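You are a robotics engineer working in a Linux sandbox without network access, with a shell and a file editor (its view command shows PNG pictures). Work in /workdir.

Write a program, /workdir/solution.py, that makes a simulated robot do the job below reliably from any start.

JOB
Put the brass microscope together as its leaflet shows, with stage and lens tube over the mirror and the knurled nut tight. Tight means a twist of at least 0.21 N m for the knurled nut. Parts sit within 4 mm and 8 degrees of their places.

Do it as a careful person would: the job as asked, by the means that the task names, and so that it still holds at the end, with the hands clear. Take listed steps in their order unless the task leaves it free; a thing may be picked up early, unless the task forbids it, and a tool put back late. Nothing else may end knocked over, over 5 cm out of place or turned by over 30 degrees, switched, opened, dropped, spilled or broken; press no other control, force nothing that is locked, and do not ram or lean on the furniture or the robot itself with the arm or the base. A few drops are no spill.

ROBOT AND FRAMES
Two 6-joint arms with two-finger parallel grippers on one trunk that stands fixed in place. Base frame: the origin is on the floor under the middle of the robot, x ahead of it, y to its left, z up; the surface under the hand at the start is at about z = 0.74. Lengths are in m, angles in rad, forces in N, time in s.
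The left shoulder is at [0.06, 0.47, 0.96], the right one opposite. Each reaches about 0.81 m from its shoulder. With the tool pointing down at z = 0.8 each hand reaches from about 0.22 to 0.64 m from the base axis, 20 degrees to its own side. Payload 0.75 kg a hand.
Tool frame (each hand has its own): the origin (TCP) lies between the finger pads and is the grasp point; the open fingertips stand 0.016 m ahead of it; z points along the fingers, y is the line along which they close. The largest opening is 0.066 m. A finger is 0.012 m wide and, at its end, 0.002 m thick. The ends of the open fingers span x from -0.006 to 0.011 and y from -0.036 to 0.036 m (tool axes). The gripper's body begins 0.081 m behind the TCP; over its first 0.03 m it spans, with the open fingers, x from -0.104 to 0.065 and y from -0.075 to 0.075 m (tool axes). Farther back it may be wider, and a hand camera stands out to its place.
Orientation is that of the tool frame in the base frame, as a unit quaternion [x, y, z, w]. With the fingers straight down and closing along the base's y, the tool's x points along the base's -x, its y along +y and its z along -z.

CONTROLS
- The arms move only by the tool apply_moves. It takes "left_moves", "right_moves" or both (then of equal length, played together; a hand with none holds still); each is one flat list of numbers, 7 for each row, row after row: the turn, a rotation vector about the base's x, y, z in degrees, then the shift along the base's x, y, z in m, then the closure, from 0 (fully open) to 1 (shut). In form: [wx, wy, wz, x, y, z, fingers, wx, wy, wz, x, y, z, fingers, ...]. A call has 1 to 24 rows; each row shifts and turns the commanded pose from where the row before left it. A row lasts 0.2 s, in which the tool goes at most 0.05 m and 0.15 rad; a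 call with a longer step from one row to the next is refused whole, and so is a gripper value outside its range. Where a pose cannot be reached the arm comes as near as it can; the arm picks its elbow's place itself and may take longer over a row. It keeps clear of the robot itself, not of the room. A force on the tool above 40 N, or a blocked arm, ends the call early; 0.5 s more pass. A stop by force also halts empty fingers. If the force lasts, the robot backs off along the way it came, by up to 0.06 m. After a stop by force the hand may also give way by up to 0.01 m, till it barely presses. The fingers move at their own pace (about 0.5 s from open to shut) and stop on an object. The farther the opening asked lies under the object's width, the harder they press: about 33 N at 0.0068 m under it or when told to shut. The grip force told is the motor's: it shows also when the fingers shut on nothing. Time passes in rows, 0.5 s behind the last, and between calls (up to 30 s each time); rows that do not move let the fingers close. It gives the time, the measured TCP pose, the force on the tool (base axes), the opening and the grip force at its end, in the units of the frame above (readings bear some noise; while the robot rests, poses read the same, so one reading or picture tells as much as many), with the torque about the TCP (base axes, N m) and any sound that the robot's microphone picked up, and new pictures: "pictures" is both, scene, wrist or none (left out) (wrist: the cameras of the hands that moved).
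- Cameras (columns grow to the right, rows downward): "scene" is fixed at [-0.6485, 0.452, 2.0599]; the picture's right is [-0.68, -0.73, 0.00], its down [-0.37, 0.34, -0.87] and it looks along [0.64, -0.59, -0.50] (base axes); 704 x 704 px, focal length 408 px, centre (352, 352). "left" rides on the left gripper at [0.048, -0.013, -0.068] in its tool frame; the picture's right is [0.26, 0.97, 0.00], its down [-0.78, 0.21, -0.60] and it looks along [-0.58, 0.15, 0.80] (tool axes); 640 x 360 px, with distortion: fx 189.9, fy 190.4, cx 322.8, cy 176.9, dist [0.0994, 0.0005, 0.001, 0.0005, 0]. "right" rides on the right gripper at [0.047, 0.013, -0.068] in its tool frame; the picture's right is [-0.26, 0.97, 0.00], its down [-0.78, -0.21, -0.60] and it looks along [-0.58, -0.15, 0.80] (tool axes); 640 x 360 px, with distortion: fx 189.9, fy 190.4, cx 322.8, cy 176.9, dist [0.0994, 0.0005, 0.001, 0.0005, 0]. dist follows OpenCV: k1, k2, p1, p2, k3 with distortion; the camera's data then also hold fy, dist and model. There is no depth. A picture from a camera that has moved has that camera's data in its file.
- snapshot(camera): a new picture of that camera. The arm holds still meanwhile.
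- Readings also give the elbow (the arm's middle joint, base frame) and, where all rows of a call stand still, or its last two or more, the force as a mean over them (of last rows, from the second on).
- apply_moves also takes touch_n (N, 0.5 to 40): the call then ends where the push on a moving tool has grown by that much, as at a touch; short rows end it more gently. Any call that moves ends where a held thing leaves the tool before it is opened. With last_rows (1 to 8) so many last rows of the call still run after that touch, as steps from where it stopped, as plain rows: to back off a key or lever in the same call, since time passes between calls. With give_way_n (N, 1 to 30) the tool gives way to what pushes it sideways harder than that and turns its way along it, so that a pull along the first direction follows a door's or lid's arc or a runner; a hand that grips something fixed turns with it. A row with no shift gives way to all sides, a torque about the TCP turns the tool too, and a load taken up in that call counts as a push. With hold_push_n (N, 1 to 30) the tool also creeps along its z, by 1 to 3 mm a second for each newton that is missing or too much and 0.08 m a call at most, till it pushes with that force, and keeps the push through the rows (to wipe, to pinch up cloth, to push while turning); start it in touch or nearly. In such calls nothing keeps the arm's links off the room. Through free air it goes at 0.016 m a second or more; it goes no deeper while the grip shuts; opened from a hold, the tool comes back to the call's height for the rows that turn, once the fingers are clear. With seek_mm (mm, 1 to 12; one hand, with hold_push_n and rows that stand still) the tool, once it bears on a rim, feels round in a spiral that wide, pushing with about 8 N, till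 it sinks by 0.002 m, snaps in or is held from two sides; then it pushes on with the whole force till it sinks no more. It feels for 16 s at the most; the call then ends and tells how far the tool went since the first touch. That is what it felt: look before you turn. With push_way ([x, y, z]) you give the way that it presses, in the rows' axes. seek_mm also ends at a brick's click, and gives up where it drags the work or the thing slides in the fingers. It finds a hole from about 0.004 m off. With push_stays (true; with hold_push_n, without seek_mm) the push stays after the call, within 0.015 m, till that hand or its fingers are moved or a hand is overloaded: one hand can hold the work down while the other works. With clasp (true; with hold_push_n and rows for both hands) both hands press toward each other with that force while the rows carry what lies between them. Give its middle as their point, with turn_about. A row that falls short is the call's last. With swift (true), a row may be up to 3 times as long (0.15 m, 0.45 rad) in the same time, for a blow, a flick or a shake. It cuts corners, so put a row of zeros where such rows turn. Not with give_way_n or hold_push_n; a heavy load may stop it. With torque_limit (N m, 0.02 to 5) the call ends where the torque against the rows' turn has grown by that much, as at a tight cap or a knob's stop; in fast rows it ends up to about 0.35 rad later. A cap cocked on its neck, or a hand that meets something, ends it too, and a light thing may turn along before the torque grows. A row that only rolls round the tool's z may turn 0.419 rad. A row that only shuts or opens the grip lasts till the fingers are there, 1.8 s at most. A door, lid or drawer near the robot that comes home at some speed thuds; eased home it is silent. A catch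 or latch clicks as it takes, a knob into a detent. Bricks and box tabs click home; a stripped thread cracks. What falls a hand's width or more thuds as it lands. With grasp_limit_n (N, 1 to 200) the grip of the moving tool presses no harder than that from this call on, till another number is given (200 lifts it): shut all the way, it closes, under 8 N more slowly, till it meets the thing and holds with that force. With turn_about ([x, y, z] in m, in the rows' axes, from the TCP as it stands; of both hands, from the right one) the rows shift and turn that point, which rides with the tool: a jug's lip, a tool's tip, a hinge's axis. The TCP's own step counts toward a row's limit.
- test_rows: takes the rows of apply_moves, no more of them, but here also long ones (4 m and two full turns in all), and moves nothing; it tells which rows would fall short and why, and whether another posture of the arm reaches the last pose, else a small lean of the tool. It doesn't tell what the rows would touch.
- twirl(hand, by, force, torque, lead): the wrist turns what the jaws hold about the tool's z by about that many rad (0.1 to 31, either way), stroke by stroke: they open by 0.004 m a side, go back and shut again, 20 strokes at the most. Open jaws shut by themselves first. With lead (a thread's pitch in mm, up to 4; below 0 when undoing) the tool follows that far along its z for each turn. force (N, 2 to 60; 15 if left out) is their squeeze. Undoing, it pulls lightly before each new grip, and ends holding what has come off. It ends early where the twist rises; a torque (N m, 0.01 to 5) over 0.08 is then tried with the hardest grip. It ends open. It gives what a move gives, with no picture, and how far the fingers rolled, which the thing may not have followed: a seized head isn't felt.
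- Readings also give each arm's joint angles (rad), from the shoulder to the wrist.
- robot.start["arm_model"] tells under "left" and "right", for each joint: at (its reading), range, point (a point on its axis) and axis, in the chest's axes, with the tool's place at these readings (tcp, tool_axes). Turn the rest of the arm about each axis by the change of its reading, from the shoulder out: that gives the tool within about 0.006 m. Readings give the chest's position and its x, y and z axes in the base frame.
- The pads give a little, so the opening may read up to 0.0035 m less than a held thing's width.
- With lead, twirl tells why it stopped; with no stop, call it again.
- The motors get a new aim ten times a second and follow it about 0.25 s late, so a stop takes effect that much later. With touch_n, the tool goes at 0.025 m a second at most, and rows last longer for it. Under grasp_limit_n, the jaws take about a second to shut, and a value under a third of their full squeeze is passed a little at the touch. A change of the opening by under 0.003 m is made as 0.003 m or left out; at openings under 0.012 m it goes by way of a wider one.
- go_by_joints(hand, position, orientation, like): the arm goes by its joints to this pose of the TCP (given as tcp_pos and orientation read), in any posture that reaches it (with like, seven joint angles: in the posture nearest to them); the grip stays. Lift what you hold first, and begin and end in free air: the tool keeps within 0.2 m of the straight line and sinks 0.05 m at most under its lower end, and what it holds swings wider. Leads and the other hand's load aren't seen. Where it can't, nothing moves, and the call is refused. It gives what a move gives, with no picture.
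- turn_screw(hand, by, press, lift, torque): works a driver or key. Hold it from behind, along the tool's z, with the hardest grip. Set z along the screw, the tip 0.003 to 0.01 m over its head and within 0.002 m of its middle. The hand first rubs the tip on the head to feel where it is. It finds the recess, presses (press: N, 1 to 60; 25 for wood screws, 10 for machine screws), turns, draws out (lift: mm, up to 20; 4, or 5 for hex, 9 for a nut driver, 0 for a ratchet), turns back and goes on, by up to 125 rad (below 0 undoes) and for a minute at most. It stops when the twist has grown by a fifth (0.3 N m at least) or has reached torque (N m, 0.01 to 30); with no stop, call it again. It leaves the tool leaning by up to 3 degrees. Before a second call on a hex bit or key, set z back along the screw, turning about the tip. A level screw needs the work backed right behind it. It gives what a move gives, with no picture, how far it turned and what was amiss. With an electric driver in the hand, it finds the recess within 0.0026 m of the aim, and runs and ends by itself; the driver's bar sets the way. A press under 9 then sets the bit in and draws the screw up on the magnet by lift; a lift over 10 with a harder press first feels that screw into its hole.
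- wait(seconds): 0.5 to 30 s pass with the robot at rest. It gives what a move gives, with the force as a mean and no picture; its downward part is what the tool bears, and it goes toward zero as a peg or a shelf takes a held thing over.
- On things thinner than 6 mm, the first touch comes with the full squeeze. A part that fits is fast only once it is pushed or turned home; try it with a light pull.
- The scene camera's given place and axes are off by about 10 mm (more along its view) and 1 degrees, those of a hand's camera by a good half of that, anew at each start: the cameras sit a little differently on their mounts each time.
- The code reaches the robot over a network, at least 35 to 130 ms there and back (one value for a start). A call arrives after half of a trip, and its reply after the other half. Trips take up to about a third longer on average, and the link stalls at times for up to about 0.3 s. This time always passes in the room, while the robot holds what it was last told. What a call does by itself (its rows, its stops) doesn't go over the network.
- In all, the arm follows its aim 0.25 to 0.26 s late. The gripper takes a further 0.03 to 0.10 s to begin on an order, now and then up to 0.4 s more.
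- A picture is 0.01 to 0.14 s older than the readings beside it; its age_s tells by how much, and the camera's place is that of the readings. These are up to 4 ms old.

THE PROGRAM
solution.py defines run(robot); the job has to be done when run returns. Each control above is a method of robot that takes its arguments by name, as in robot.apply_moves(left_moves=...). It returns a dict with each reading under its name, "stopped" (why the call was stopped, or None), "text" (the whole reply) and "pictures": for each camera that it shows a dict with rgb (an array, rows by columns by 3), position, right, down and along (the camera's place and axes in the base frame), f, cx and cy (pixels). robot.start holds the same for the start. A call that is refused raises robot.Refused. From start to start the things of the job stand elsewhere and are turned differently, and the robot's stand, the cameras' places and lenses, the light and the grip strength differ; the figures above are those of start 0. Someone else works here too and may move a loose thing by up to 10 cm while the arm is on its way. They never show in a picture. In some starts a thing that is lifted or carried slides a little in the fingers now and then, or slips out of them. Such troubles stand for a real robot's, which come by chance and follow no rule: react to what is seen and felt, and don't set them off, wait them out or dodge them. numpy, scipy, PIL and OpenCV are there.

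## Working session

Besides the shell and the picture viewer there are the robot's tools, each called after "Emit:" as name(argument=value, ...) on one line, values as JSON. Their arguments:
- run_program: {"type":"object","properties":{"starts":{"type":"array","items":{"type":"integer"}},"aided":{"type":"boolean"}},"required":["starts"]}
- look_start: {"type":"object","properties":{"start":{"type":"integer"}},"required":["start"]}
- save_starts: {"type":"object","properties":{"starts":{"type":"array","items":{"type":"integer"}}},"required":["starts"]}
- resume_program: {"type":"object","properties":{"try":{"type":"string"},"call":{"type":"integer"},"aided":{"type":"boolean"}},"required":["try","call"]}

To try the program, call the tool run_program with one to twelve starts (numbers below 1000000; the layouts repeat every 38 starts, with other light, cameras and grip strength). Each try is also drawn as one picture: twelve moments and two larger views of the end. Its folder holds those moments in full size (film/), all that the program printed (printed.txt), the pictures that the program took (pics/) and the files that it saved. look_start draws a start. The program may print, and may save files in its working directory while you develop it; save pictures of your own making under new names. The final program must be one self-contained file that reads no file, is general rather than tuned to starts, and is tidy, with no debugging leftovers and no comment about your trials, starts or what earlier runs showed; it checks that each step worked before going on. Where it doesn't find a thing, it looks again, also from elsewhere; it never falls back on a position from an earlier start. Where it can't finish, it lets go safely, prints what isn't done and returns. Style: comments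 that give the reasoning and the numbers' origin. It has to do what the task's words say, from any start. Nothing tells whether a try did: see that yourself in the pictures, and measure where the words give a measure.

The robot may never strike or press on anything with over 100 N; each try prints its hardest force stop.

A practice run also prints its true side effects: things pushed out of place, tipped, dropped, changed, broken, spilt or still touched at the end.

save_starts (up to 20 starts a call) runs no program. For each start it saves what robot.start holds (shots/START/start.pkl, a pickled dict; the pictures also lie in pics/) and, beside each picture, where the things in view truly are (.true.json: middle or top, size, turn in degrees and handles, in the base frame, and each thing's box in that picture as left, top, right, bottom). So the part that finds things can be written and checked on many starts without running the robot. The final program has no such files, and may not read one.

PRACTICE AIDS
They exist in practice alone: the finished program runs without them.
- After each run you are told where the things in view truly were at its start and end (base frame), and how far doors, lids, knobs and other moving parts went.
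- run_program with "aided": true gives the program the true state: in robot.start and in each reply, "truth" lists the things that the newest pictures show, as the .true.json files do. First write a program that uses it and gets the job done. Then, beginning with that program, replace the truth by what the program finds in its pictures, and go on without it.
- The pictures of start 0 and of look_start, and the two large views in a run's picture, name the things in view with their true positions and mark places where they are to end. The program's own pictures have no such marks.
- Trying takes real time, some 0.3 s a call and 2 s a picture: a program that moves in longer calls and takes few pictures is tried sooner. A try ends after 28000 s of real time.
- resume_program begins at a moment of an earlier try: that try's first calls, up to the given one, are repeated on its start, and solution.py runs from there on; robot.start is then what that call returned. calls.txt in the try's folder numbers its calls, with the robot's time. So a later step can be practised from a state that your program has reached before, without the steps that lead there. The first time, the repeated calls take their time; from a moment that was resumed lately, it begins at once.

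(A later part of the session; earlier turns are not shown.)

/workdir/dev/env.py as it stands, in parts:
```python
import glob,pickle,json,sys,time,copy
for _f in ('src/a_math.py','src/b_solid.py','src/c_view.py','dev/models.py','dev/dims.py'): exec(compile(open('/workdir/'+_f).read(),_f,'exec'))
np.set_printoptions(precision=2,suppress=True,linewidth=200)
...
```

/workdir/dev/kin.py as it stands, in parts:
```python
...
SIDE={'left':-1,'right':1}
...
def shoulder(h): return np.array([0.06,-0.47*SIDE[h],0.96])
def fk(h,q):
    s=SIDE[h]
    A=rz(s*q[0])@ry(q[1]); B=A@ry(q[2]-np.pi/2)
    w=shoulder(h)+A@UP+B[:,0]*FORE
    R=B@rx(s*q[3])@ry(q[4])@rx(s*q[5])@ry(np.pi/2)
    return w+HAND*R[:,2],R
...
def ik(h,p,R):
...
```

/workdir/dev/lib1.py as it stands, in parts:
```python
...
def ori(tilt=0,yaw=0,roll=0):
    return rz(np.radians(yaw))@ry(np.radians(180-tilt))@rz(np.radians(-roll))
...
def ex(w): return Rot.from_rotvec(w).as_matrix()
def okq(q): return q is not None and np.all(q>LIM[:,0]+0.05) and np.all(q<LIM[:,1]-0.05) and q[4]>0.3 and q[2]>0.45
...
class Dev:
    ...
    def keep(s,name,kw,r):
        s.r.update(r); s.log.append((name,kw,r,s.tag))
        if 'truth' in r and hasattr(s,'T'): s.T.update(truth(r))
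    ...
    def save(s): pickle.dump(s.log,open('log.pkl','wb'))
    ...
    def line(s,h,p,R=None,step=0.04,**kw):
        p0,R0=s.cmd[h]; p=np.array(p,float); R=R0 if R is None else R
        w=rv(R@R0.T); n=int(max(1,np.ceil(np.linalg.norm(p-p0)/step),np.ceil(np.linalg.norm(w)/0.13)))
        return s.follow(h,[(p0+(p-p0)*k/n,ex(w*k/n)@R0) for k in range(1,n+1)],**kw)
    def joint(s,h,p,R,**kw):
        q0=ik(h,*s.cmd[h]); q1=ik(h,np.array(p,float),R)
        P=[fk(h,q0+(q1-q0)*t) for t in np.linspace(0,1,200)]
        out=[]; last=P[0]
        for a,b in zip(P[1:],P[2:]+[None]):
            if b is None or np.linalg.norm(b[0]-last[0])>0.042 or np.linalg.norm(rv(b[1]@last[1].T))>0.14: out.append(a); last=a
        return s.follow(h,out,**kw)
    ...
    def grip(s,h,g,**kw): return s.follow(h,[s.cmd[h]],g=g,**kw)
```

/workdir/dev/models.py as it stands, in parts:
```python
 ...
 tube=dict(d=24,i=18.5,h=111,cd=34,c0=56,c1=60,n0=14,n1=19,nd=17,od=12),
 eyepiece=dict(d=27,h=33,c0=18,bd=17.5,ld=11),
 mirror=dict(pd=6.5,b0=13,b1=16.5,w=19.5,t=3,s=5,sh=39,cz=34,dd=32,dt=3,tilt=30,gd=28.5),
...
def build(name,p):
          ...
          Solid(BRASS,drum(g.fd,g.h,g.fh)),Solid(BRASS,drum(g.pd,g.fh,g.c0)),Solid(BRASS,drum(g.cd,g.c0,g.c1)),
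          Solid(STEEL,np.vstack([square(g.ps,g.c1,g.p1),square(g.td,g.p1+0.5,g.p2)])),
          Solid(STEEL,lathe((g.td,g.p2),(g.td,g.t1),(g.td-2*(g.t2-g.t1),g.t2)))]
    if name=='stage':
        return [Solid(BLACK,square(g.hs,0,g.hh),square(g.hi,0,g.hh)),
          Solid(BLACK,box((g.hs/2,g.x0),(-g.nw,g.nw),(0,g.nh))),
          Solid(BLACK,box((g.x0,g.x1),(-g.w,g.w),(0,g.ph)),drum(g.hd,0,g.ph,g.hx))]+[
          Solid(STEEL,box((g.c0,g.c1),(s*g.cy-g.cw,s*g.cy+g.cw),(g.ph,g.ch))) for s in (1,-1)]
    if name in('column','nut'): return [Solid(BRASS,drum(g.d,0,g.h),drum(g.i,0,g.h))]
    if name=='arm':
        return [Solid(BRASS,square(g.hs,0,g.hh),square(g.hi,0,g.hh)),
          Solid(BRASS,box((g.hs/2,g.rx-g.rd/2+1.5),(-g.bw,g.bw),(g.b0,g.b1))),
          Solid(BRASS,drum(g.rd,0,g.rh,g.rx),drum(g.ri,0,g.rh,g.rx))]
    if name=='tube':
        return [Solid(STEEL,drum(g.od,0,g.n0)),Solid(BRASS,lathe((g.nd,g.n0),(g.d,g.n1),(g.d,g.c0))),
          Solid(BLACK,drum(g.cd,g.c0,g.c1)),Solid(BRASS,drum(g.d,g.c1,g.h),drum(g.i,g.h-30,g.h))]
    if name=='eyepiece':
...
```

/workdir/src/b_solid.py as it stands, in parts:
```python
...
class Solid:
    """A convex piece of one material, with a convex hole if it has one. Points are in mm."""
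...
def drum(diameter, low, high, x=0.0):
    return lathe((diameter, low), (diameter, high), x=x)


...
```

View /workdir/pics/f.png

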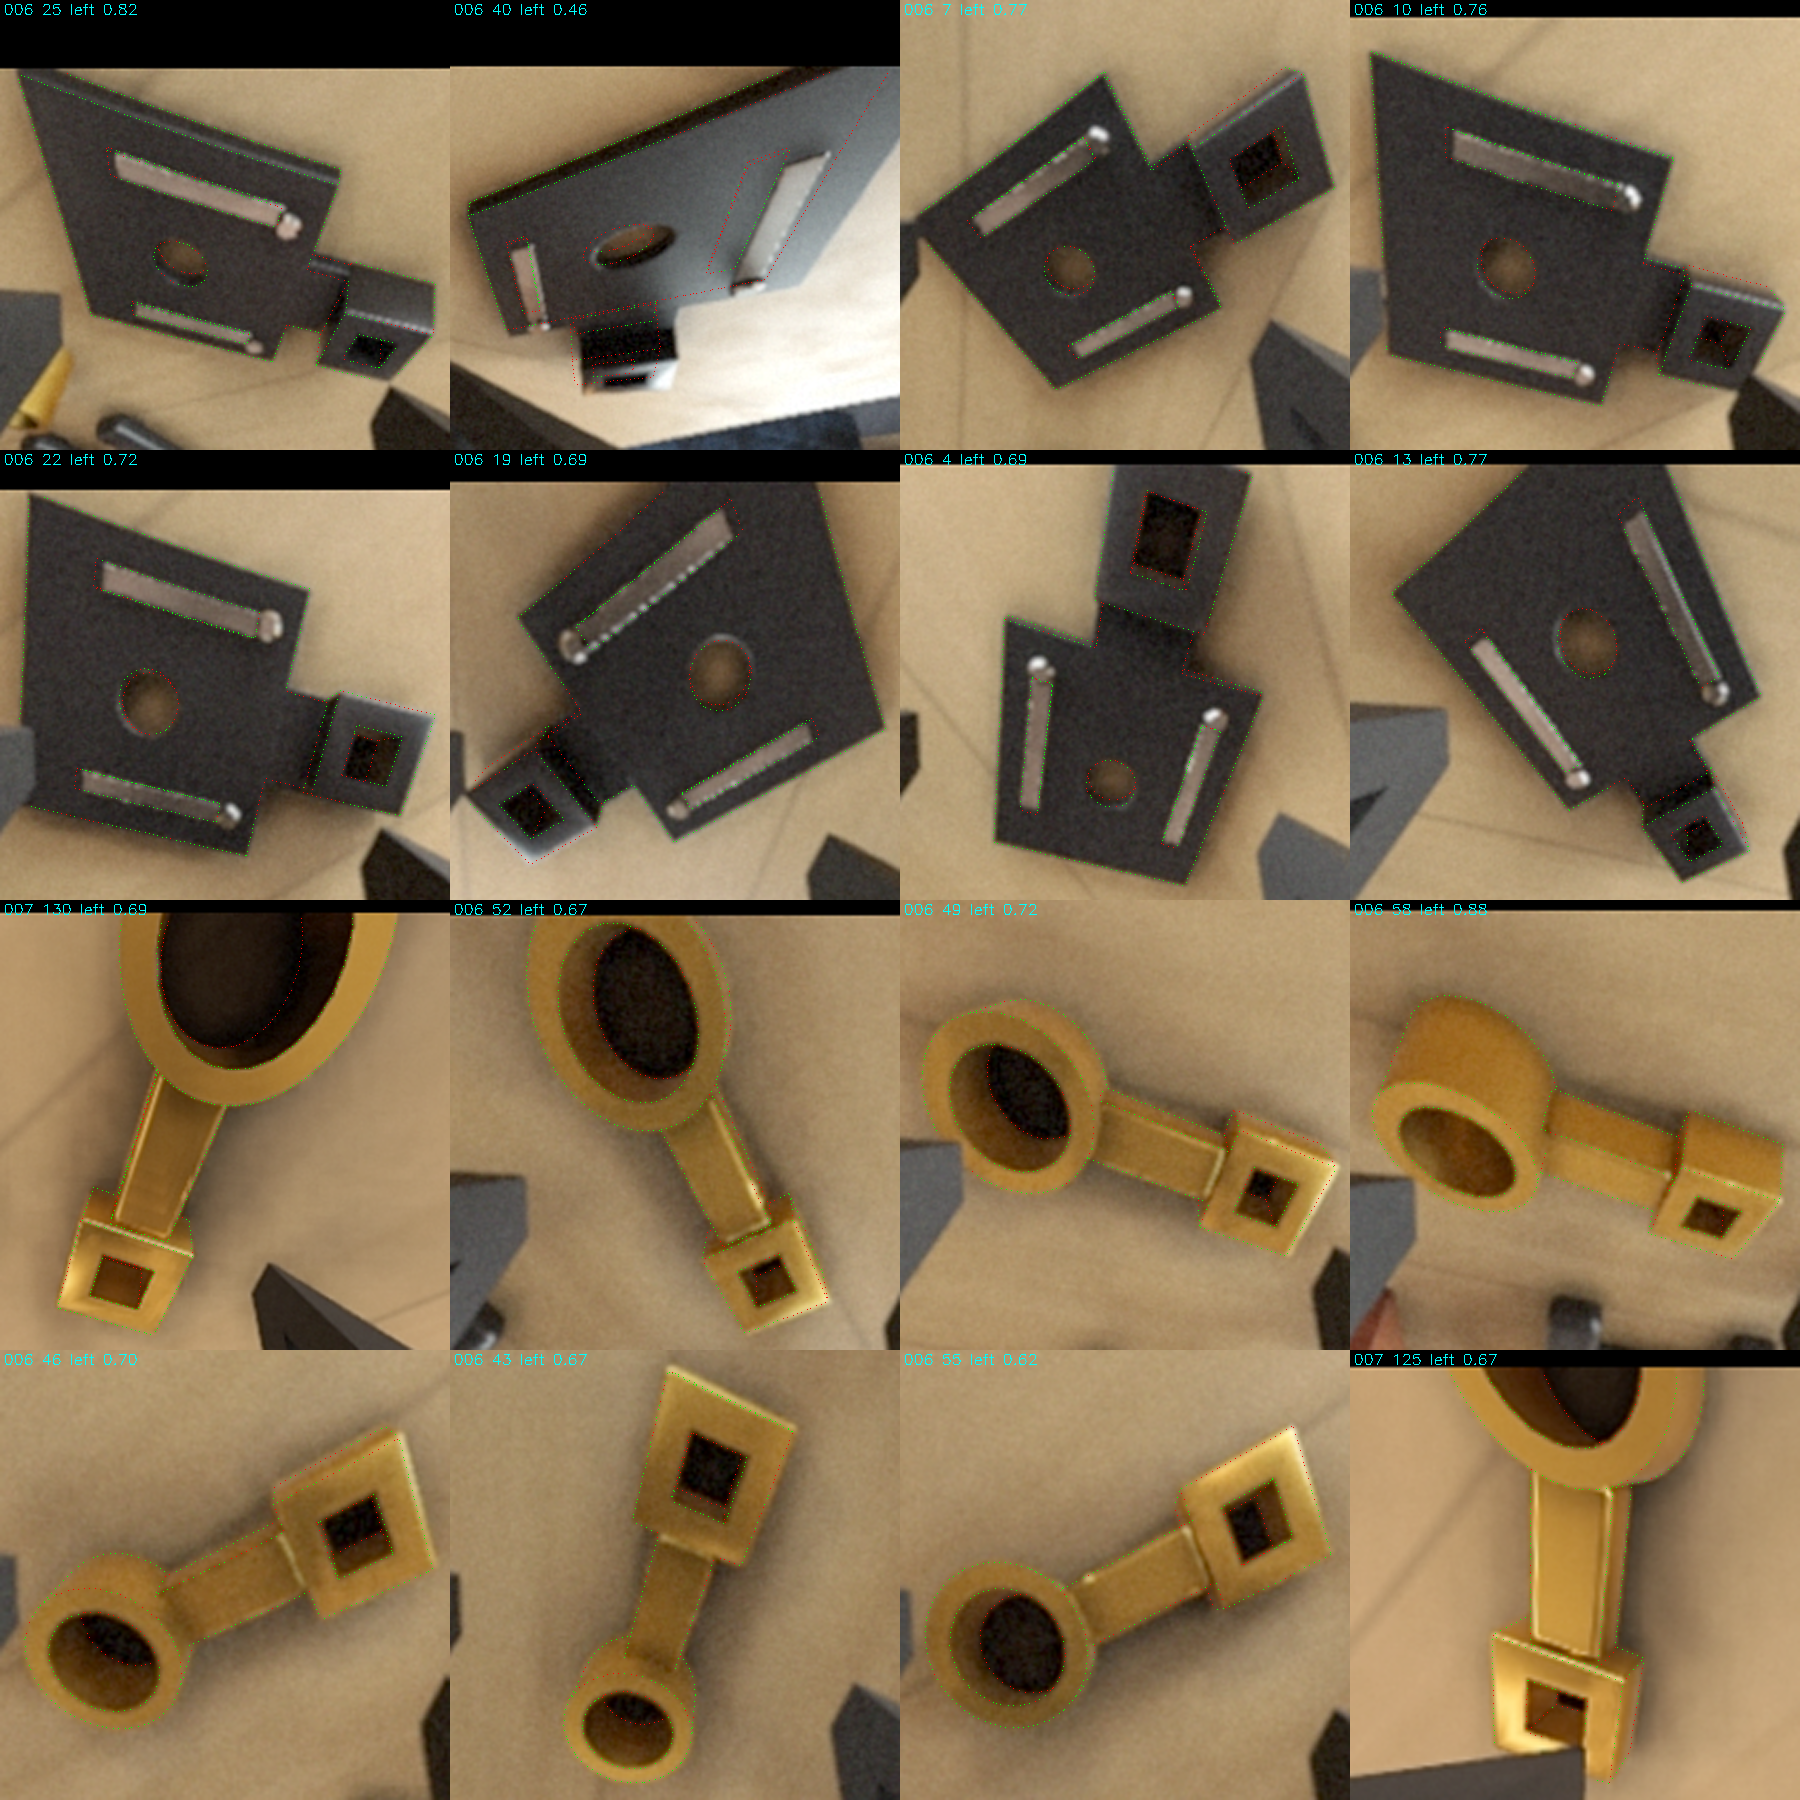

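View /workdir/pics/g.png

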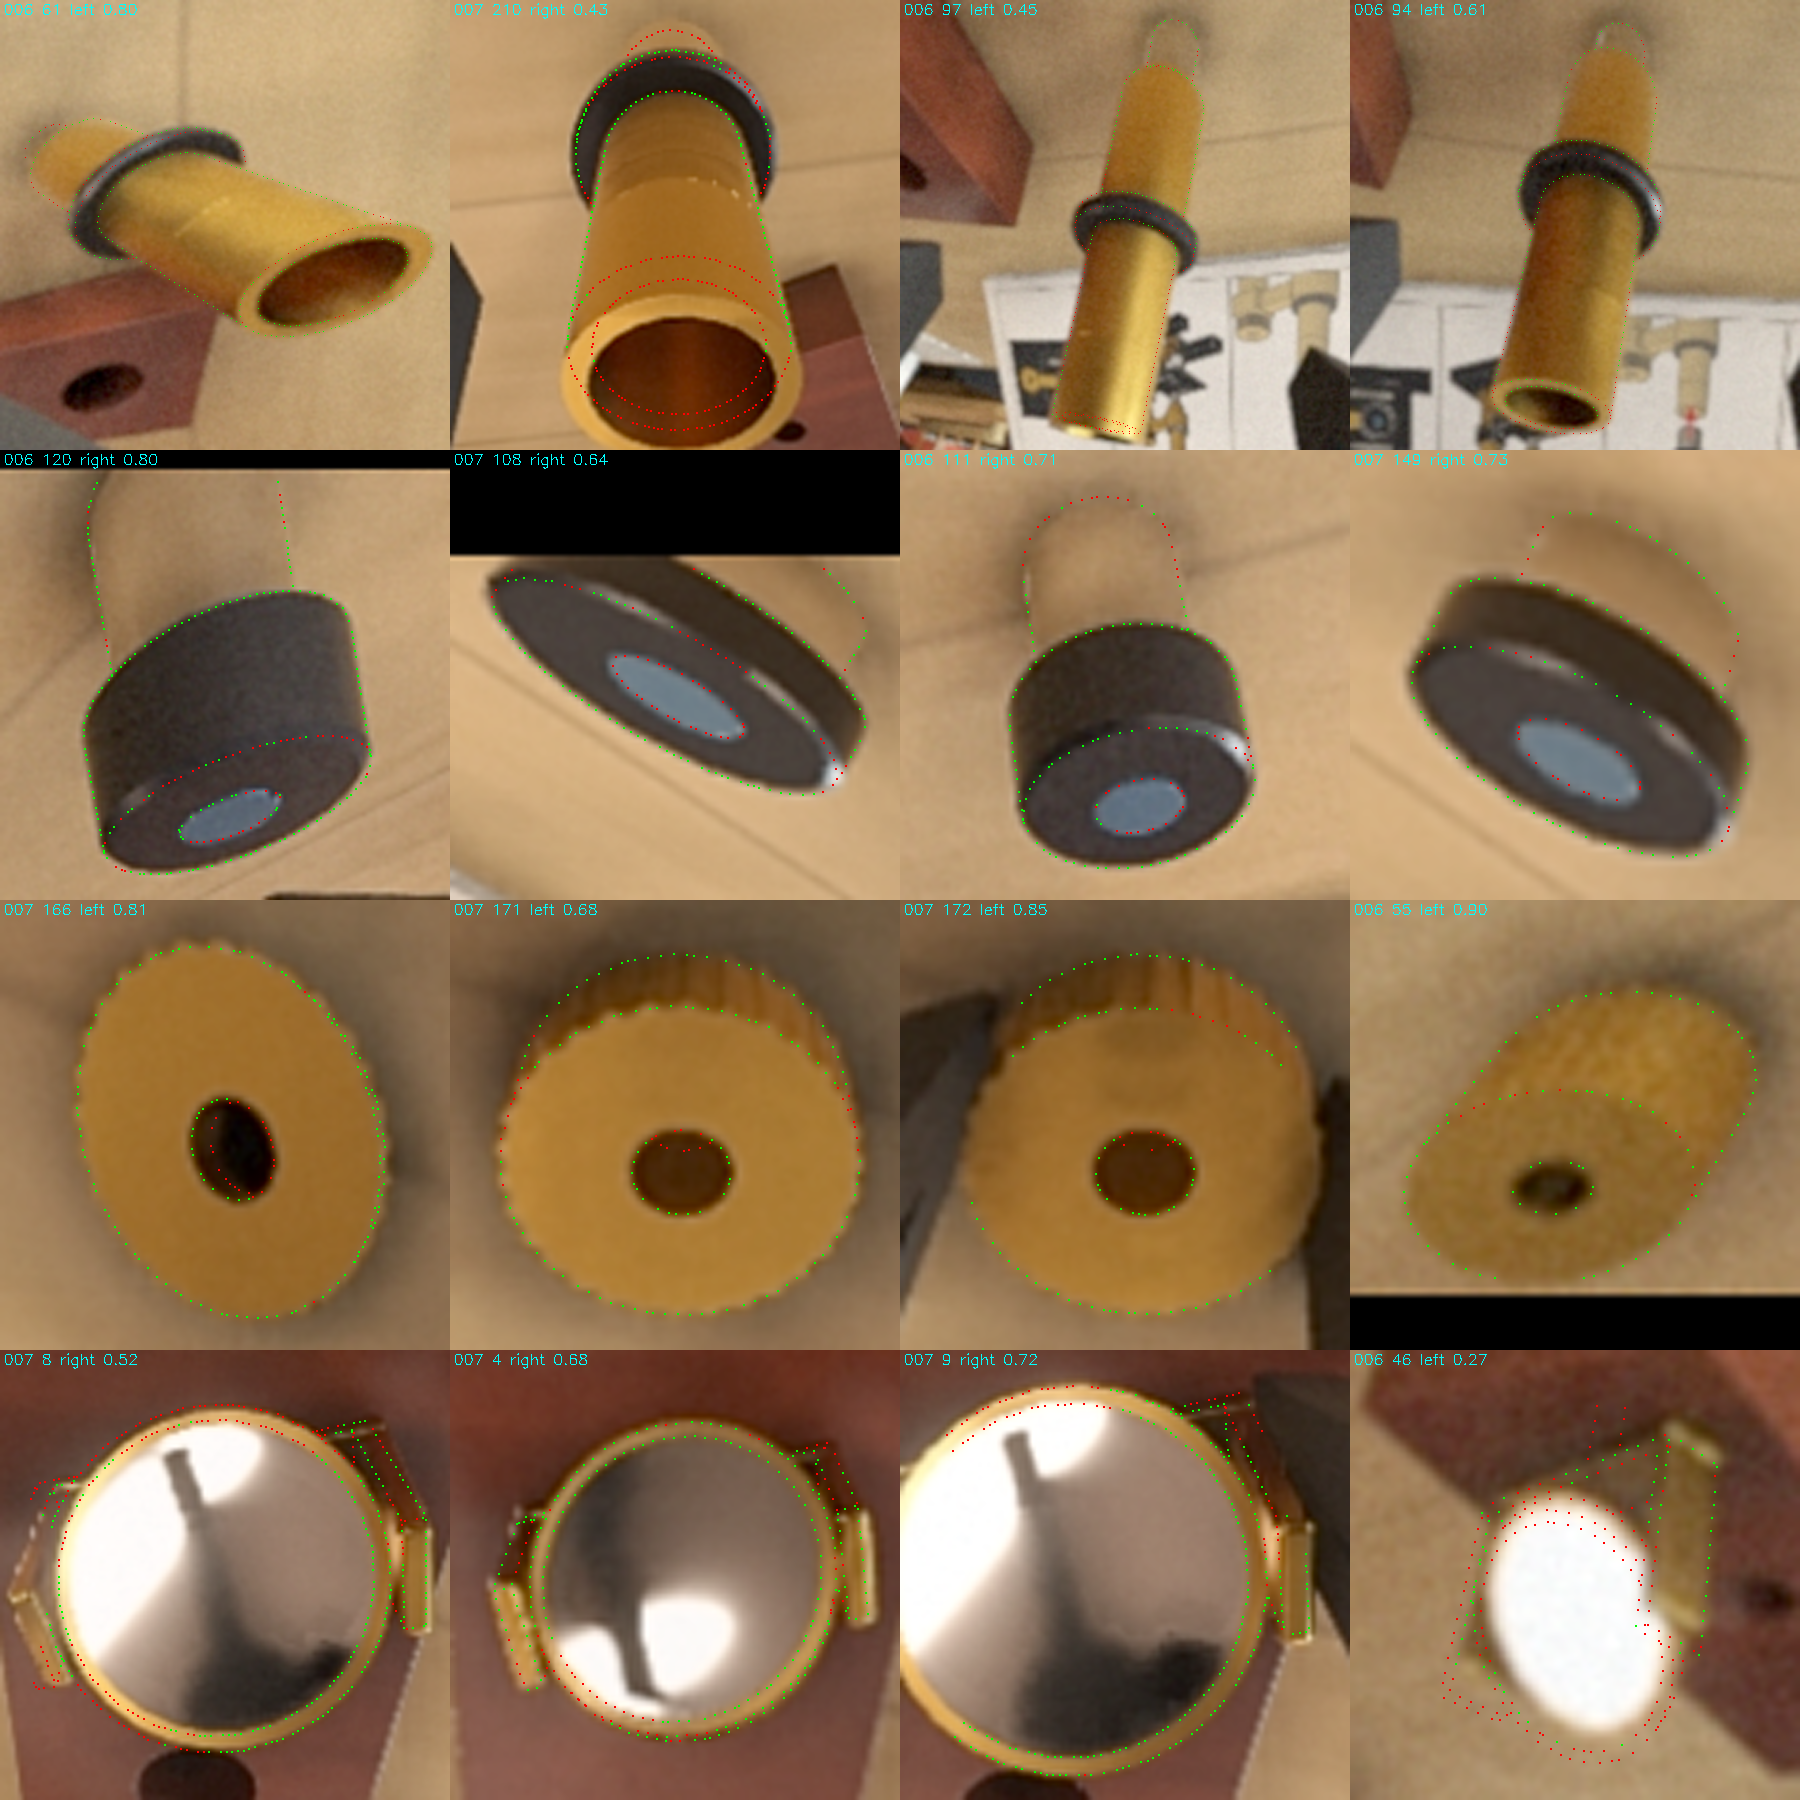

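```bash
cd /workdir; python3 - <<'EOF'
s=open('dev/models.py').read()
def rep(name,txt):
    global s
    a=s.index(f" {name}=dict("); b=s.index("\n",a); s=s[:a]+f" {name}=dict({txt}),"+s[b:]
rep('stage','hs=25.6,hh=18,hi=12.6,nw=12.5,nh=6,x0=24.5,x1=92.3,w=35,ph=5,hd=15.8,hx=60.3,cy=24.2,cw=2.8,c0=34,c1=76.5,ch=6')
rep('column','d=24.8,h=34.5,i=17.4')
rep('arm','hs=25.6,hh=18,hi=12.5,bw=6.8,b0=2.8,b1=15.2,rx=60.3,rd=34,ri=24.3,rh=24.2')
rep('nut','d=30.4,h=15,i=8.4,h0=4,bd=16')
rep('tube','d=23.5,i=18.4,h=111,cd=33.4,c0=56,c1=60,n0=14.8,n1=18.5,nd=17,od=13')
rep('eyepiece','d=26.4,h=32.3,c0=20,bd=18,ld=10.1')
rep('mirror','pd=6.5,b0=14,b1=16.5,w=19.3,t=2,s=5.9,sh=39,cz=33.3,dd=33.8,dt=3.1,tilt=39.5,gd=30.7')
s=s.replace("    if name in('column','nut'): return [Solid(BRASS,drum(g.d,0,g.h),drum(g.i,0,g.h))]",
"    if name=='column': return [Solid(BRASS,drum(g.d,0,g.h),drum(g.i,0,g.h))]\n    if name=='nut': return [Solid(BRASS,drum(g.d,g.h0,g.h),drum(g.i,g.h0,g.h)),Solid(BRASS,drum(g.bd,0,g.h0),drum(g.i,0,g.h0))]")
open('dev/models.py','w').write(s)
s=open('dev/lib1.py').read()
s=s.replace("s.r.update(r); s.log.append((name,kw,r,s.tag))","r=dict(r); r['cmd']=dict(s.cmd); s.r.update(r); s.log.append((name,kw,r,s.tag))")
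open('dev/lib1.py','w').write(s)
EOF
cat > dev/e4.py <<'EOF'
def run(robot):
    d=Dev(robot); T=d.T
    try: work(d,T)
    finally: d.save()
def work(d,T):
    HOME={'left':[0.30,0.36,1.02],'right':[0.28,-0.36,1.02]}
    rng=np.random.default_rng(1)
    for h in HOME: d.joint(h,HOME[h],ori(),pic='wrist')
    F=np.array(T['microscope foot']['centre']); F[2]=0.78
    for h in HOME:
        s=SIDE[h]; n=0; d.tag='view'
        while n<22:
            az=np.degrees(np.arctan2(*(F-shoulder(h))[1::-1]))
            R=ori(rng.uniform(0,30),az+rng.uniform(-45,45),rng.uniform(-70,70))
            cam=R@np.array([0.0475,0.0127*s,-0.068]); look=R@np.array([-0.35,-0.15*s,0.92])
            p=F-look*rng.uniform(0.19,0.33)-cam+rng.normal(0,0.025,3)
            q=ik(h,p,R)
            if not okq(q) or p[2]<0.93 or p[2]>1.05 or p[0]>F[0]+0.05 or p[0]<0.24 or abs(q[5])>2.2 or abs(q[3])>1.6: continue
            q0=ik(h,*d.cmd[h])
            if min(fk(h,q0+(q-q0)*t)[0][2] for t in np.linspace(0,1,9))<0.925: continue
            d.joint(h,p,R,pic='wrist',still=1,say=False); n+=1
            if n==22:
                d.tag='small'
                for ax in range(3):
                    for sg in (1,-1):
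                        for k in range(6):
                            d.line(h,d.cmd[h][0]+np.eye(3)[ax]*0.002*sg,pic='wrist' if k%2 else 'none',say=False)
                for ax in range(3):
                    for sg in (1,-1):
                        for k in range(4):
                            d.line(h,d.cmd[h][0],ex(np.eye(3)[ax]*np.radians(1.5)*sg)@d.cmd[h][1],pic='wrist' if k%2 else 'none',say=False)
        d.tag='home'; d.joint(h,HOME[h],ori(),pic='wrist')
        for g in (0.3,0.6,0.8,0): d.grip(h,g,still=2,pic='wrist')
EOF
cat dev/kin.py dev/lib1.py dev/e4.py > solution.py
```

```text
(no output)
```

Emit:
run_program(starts=[22,13,8], aided=true)

```text
start 22: the program ran to its end; ended at 210 s after 176 calls; force stops 0; side effects: none; picture: runs/008_start22/film.png
truly, at the start (base frame, m): swivel mirror middle [0.509, -0.1, 0.784], turned -66.0 degrees; microscope stage middle [0.434, 0.305, 0.749], turned -159.0 degrees; brass column middle [0.423, -0.058, 0.757], turned -68.0 degrees; microscope arm middle [0.384, 0.193, 0.752], turned 111.0 degrees; lens tube middle [0.282, -0.038, 0.795], turned -89.0 degrees; black eyepiece middle [0.379, -0.181, 0.756], turned 75.0 degrees; knurled nut middle [0.565, -0.003, 0.747], turned -157.0 degrees; microscope foot middle [0.463, 0.085, 0.814], turned -90.0 degrees; green plug middle [0.269, -0.307, 0.747], turned 0.0 degrees; red plug middle [0.424, -0.297, 0.747], turned 0.0 degrees; yellow plug middle [0.319, -0.352, 0.747], turned 0.0 degrees; optics block middle [0.564, -0.092, 0.757], turned -81.0 degrees; blue plug middle [0.374, -0.357, 0.747], turned 0.0 degrees
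truly, at the end (base frame, m): swivel mirror middle [0.509, -0.1, 0.784], turned -66.0 degrees; microscope stage middle [0.434, 0.305, 0.749], turned -159.0 degrees; brass column middle [0.423, -0.058, 0.757], turned -68.0 degrees; microscope arm middle [0.384, 0.193, 0.752], turned 111.0 degrees; lens tube middle [0.282, -0.038, 0.795], turned -89.0 degrees; black eyepiece middle [0.379, -0.181, 0.756], turned 75.0 degrees; knurled nut middle [0.565, -0.003, 0.747], turned -157.0 degrees; yellow plug middle [0.319, -0.352, 0.747], turned 0.0 degrees; green plug middle [0.269, -0.307, 0.747], turned 0.0 degrees; blue plug middle [0.374, -0.357, 0.747], turned 0.0 degrees; red plug middle [0.424, -0.297, 0.747], turned 0.0 degrees; microscope foot middle [0.463, 0.085, 0.814], turned -90.0 degrees; telegraph set middle [0.572, -0.565, 0.813], turned -90.0 degrees
l  [0.3  0.36 1.02] err [ 2.3 -1.9  5.2] [-0.7  0.3  0.3] F [3.8, -2.8, 2.0] gap 0.066 0.0
r  [ 0.28 -0.36  1.02] err [0.4 2.3 5.4] [0.6 0.1 0. ] F [2.5, 2.3, 1.3] gap 0.066 0.0
l home [0.3  0.36 1.02] err [-0.  -1.3  3.5] [-1.   0.1 -0.7] F [3.4, -2.4, 1.2] gap 0.066 0.1
l home [0.3  0.36 1.02] err [-0.8 -1.   4. ] [-1.1 -0.  -0.7] F [3.1, -2.4, 1.4] gap 0.046 0.1
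l home [0.3  0.36 1.02] err [-1.2 -0.3  4. ] [-0.9 -0.  -0.5] F [3.3, -2.2, 2.0] gap 0.026 0.0
l home [0.3  0.36 1.02] err [-0.9 -0.4  3.9] [-0.9 -0.1 -0.3] F [2.7, -1.9, 2.4] gap 0.013 0.1
l home [0.3  0.36 1.02] err [-1.   0.   3.5] [-1.  -0.  -0.3] F [3.7, -1.9, 1.1] gap 0.066 0.0
r home [ 0.28 -0.36  1.02] err [1.8 1.  4.2] [ 0.7 -0.1  0.6] F [3.0, 2.1, 1.3] gap 0.066 0.0
r home [ 0.28 -0.36  1.02] err [0.6 0.3 4.3] [ 0.8 -0.2  0.5] F [4.0, 1.8, 2.7] gap 0.046 0.0
r home [ 0.28 -0.36  1.02] err [0.2 0.7 4.2] [ 0.9 -0.1  0.5] F [1.9, 1.3, 1.8] gap 0.026 0.1
r home [ 0.28 -0.36  1.02] err [ 0.6 -0.5  4. ] [ 0.6 -0.2  0. ] F [2.1, 0.8, 0.8] gap 0.013 0.0
r home [ 0.28 -0.36  1.02] err [ 0.4 -0.   3.9] [ 0.8 -0.1  0.1] F [3.5, 1.3, 1.4] gap 0.066 0.1

start 13: the program ran to its end; ended at 228 s after 177 calls; force stops 0; side effects: none; picture: runs/008_start13/film.png
truly, at the start (base frame, m): swivel mirror middle [0.344, -0.17, 0.784], turned -67.0 degrees; microscope stage middle [0.316, 0.138, 0.749], turned 88.0 degrees; brass column middle [0.359, -0.072, 0.757], turned 80.0 degrees; microscope arm middle [0.593, 0.017, 0.752], turned -109.0 degrees; lens tube middle [0.6, -0.103, 0.795], turned 121.0 degrees; black eyepiece middle [0.305, -0.248, 0.756], turned 153.0 degrees; knurled nut middle [0.295, 0.01, 0.747], turned -128.0 degrees; optics block middle [0.399, -0.161, 0.757], turned -82.0 degrees; red plug middle [0.424, -0.397, 0.747], turned 0.0 degrees; green plug middle [0.269, -0.407, 0.747], turned 0.0 degrees; microscope foot middle [0.462, -0.015, 0.814], turned -90.0 degrees; yellow plug middle [0.319, -0.452, 0.747], turned 0.0 degrees; blue plug middle [0.374, -0.457, 0.747], turned 0.0 degrees
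truly, at the end (base frame, m): swivel mirror middle [0.344, -0.17, 0.784], turned -67.0 degrees; microscope stage middle [0.316, 0.138, 0.749], turned 88.0 degrees; brass column middle [0.359, -0.072, 0.757], turned 80.0 degrees; microscope arm middle [0.593, 0.017, 0.752], turned -109.0 degrees; lens tube middle [0.6, -0.103, 0.795], turned 121.0 degrees; black eyepiece middle [0.305, -0.248, 0.756], turned 153.0 degrees; knurled nut middle [0.295, 0.01, 0.747], turned -128.0 degrees; green plug middle [0.269, -0.407, 0.747], turned 0.0 degrees; yellow plug middle [0.319, -0.452, 0.747], turned 0.0 degrees; blue plug middle [0.374, -0.457, 0.747], turned 0.0 degrees; red plug middle [0.424, -0.397, 0.747], turned 0.0 degrees; optics block middle [0.399, -0.161, 0.757], turned -82.0 degrees
l  [0.3  0.36 1.02] err [ 0.8 -1.7  6.8] [-0.7  0.3 -0. ] F [3.5, -1.7, 1.2] gap 0.0659 0.1
r  [ 0.28 -0.36  1.02] err [-0.3  2.4  3.3] [ 0.   0.  -0.2] F [2.8, 3.3, 2.4] gap 0.0659 0.0
l home [0.3  0.36 1.02] err [ 1.1 -3.4  5.3] [-1.1  0.2  0.1] F [3.9, -1.6, 1.4] gap 0.0659 0.1
l home [0.3  0.36 1.02] err [-0.1 -1.8  5. ] [-0.8  0.2  0.1] F [3.4, -2.6, 1.6] gap 0.0459 0.2
l home [0.3  0.36 1.02] err [-0.6 -1.5  5.3] [-0.9  0.1  0.1] F [1.7, -1.8, 2.4] gap 0.0259 0.1
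l home [0.3  0.36 1.02] err [-0.3 -1.6  5. ] [-0.9 -0.   0.1] F [3.5, -2.6, 1.2] gap 0.013 0.1
l home [0.3  0.36 1.02] err [-0.2 -1.7  5. ] [-1.  -0.1  0.1] F [0.6, 0.0, 0.2] gap 0.0659 0.1
r home [ 0.28 -0.36  1.02] err [1.3 2.9 1.2] [ 0.2 -0.5  0.7] F [2.6, 1.3, 1.0] gap 0.0659 0.0
r home [ 0.28 -0.36  1.02] err [0.3 2.2 1.1] [ 0.2 -0.5  0.6] F [3.7, 1.9, 1.2] gap 0.0459 0.0
r home [ 0.28 -0.36  1.02] err [0.1 2.  1.1] [ 0.2 -0.5  0.6] F [2.5, 2.4, -0.1] gap 0.0259 0.1
r home [ 0.28 -0.36  1.02] err [0.  1.8 1.1] [ 0.2 -0.5  0.6] F [2.3, 1.3, 1.2] gap 0.013 0.0
r home [ 0.28 -0.36  1.02] err [-0.3  1.7  0.8] [ 0.2 -0.5  0.5] F [3.4, 1.9, 1.5] gap 0.0659 0.1

start 8: the program ran to its end; ended at 211 s after 176 calls; force stops 0; side effects: none; picture: runs/008_start8/film.png
truly, at the start (base frame, m): swivel mirror middle [0.406, -0.019, 0.784], turned -76.0 degrees; microscope stage middle [0.305, 0.162, 0.749], turned 135.0 degrees; brass column middle [0.267, -0.207, 0.757], turned -62.0 degrees; microscope arm middle [0.59, 0.257, 0.752], turned 62.0 degrees; lens tube middle [0.591, -0.116, 0.795], turned 8.0 degrees; black eyepiece middle [0.619, -0.025, 0.756], turned -117.0 degrees; knurled nut middle [0.39, -0.13, 0.747], turned -95.0 degrees; microscope foot middle [0.463, 0.085, 0.814], turned -90.0 degrees; optics block middle [0.462, -0.019, 0.757], turned -91.0 degrees; red plug middle [0.424, -0.297, 0.747], turned 0.0 degrees; green plug middle [0.269, -0.307, 0.747], turned 0.0 degrees; yellow plug middle [0.319, -0.352, 0.747], turned 0.0 degrees; blue plug middle [0.374, -0.357, 0.747], turned 0.0 degrees; microscope leaflet middle [0.776, 0.067, 0.873], turned -95.0 degrees
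truly, at the end (base frame, m): swivel mirror middle [0.406, -0.019, 0.784], turned -76.0 degrees; microscope stage middle [0.305, 0.162, 0.749], turned 135.0 degrees; brass column middle [0.267, -0.207, 0.757], turned -62.0 degrees; microscope arm middle [0.59, 0.257, 0.752], turned 62.0 degrees; lens tube middle [0.591, -0.116, 0.795], turned 8.0 degrees; black eyepiece middle [0.619, -0.025, 0.756], turned -117.0 degrees; knurled nut middle [0.39, -0.13, 0.747], turned -95.0 degrees; yellow plug middle [0.319, -0.352, 0.747], turned 0.0 degrees; green plug middle [0.269, -0.307, 0.747], turned 0.0 degrees; blue plug middle [0.374, -0.357, 0.747], turned 0.0 degrees; red plug middle [0.424, -0.297, 0.747], turned 0.0 degrees; microscope foot middle [0.463, 0.085, 0.814], turned -90.0 degrees; telegraph set middle [0.572, -0.565, 0.813], turned -90.0 degrees
l  [0.3  0.36 1.02] err [ 0.4 -3.9  6.3] [-0.6 -0.   0.2] F [4.1, -2.0, 2.0] gap 0.0659 0.1
r  [ 0.28 -0.36  1.02] err [0.7 1.5 4.3] [0.3 0.  0.2] F [3.3, 3.4, 1.1] gap 0.0659 0.1
l home [0.3  0.36 1.02] err [ 1.5 -3.4  6.7] [-1.   0.1 -0.9] F [3.4, -2.6, 0.8] gap 0.0659 0.0
l home [0.3  0.36 1.02] err [ 0.2 -2.7  6.1] [-1.   0.1 -0.5] F [3.9, -1.3, 1.3] gap 0.046 0.0
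l home [0.3  0.36 1.02] err [ 0.1 -2.5  6. ] [-1.   0.1 -0.5] F [1.5, -2.6, 0.8] gap 0.026 0.1
l home [0.3  0.36 1.02] err [-0.  -2.5  5.9] [-1.   0.1 -0.5] F [3.2, -1.9, 1.2] gap 0.013 0.1
l home [0.3  0.36 1.02] err [-0.1 -2.3  5.9] [-1.   0.1 -0.5] F [2.6, -1.5, 1.2] gap 0.0659 0.0
r home [ 0.28 -0.36  1.02] err [0.6 2.2 3. ] [ 0.5 -0.3  0.6] F [3.5, 2.5, 1.1] gap 0.0659 0.0
r home [ 0.28 -0.36  1.02] err [-0.5  1.4  3. ] [ 0.5 -0.2  0.2] F [2.7, 2.9, 1.7] gap 0.046 0.0
r home [ 0.28 -0.36  1.02] err [-0.3  1.   3.1] [ 0.3 -0.3  0.2] F [3.8, 1.3, 1.7] gap 0.026 0.0
r home [ 0.28 -0.36  1.02] err [-0.6  1.3  3. ] [ 0.5 -0.3  0.2] F [3.9, 3.2, 1.9] gap 0.013 0.0
r home [ 0.28 -0.36  1.02] err [-0.8  0.6  3. ] [ 0.3 -0.2  0.2] F [1.6, 2.1, 0.8] gap 0.0659 0.0
```

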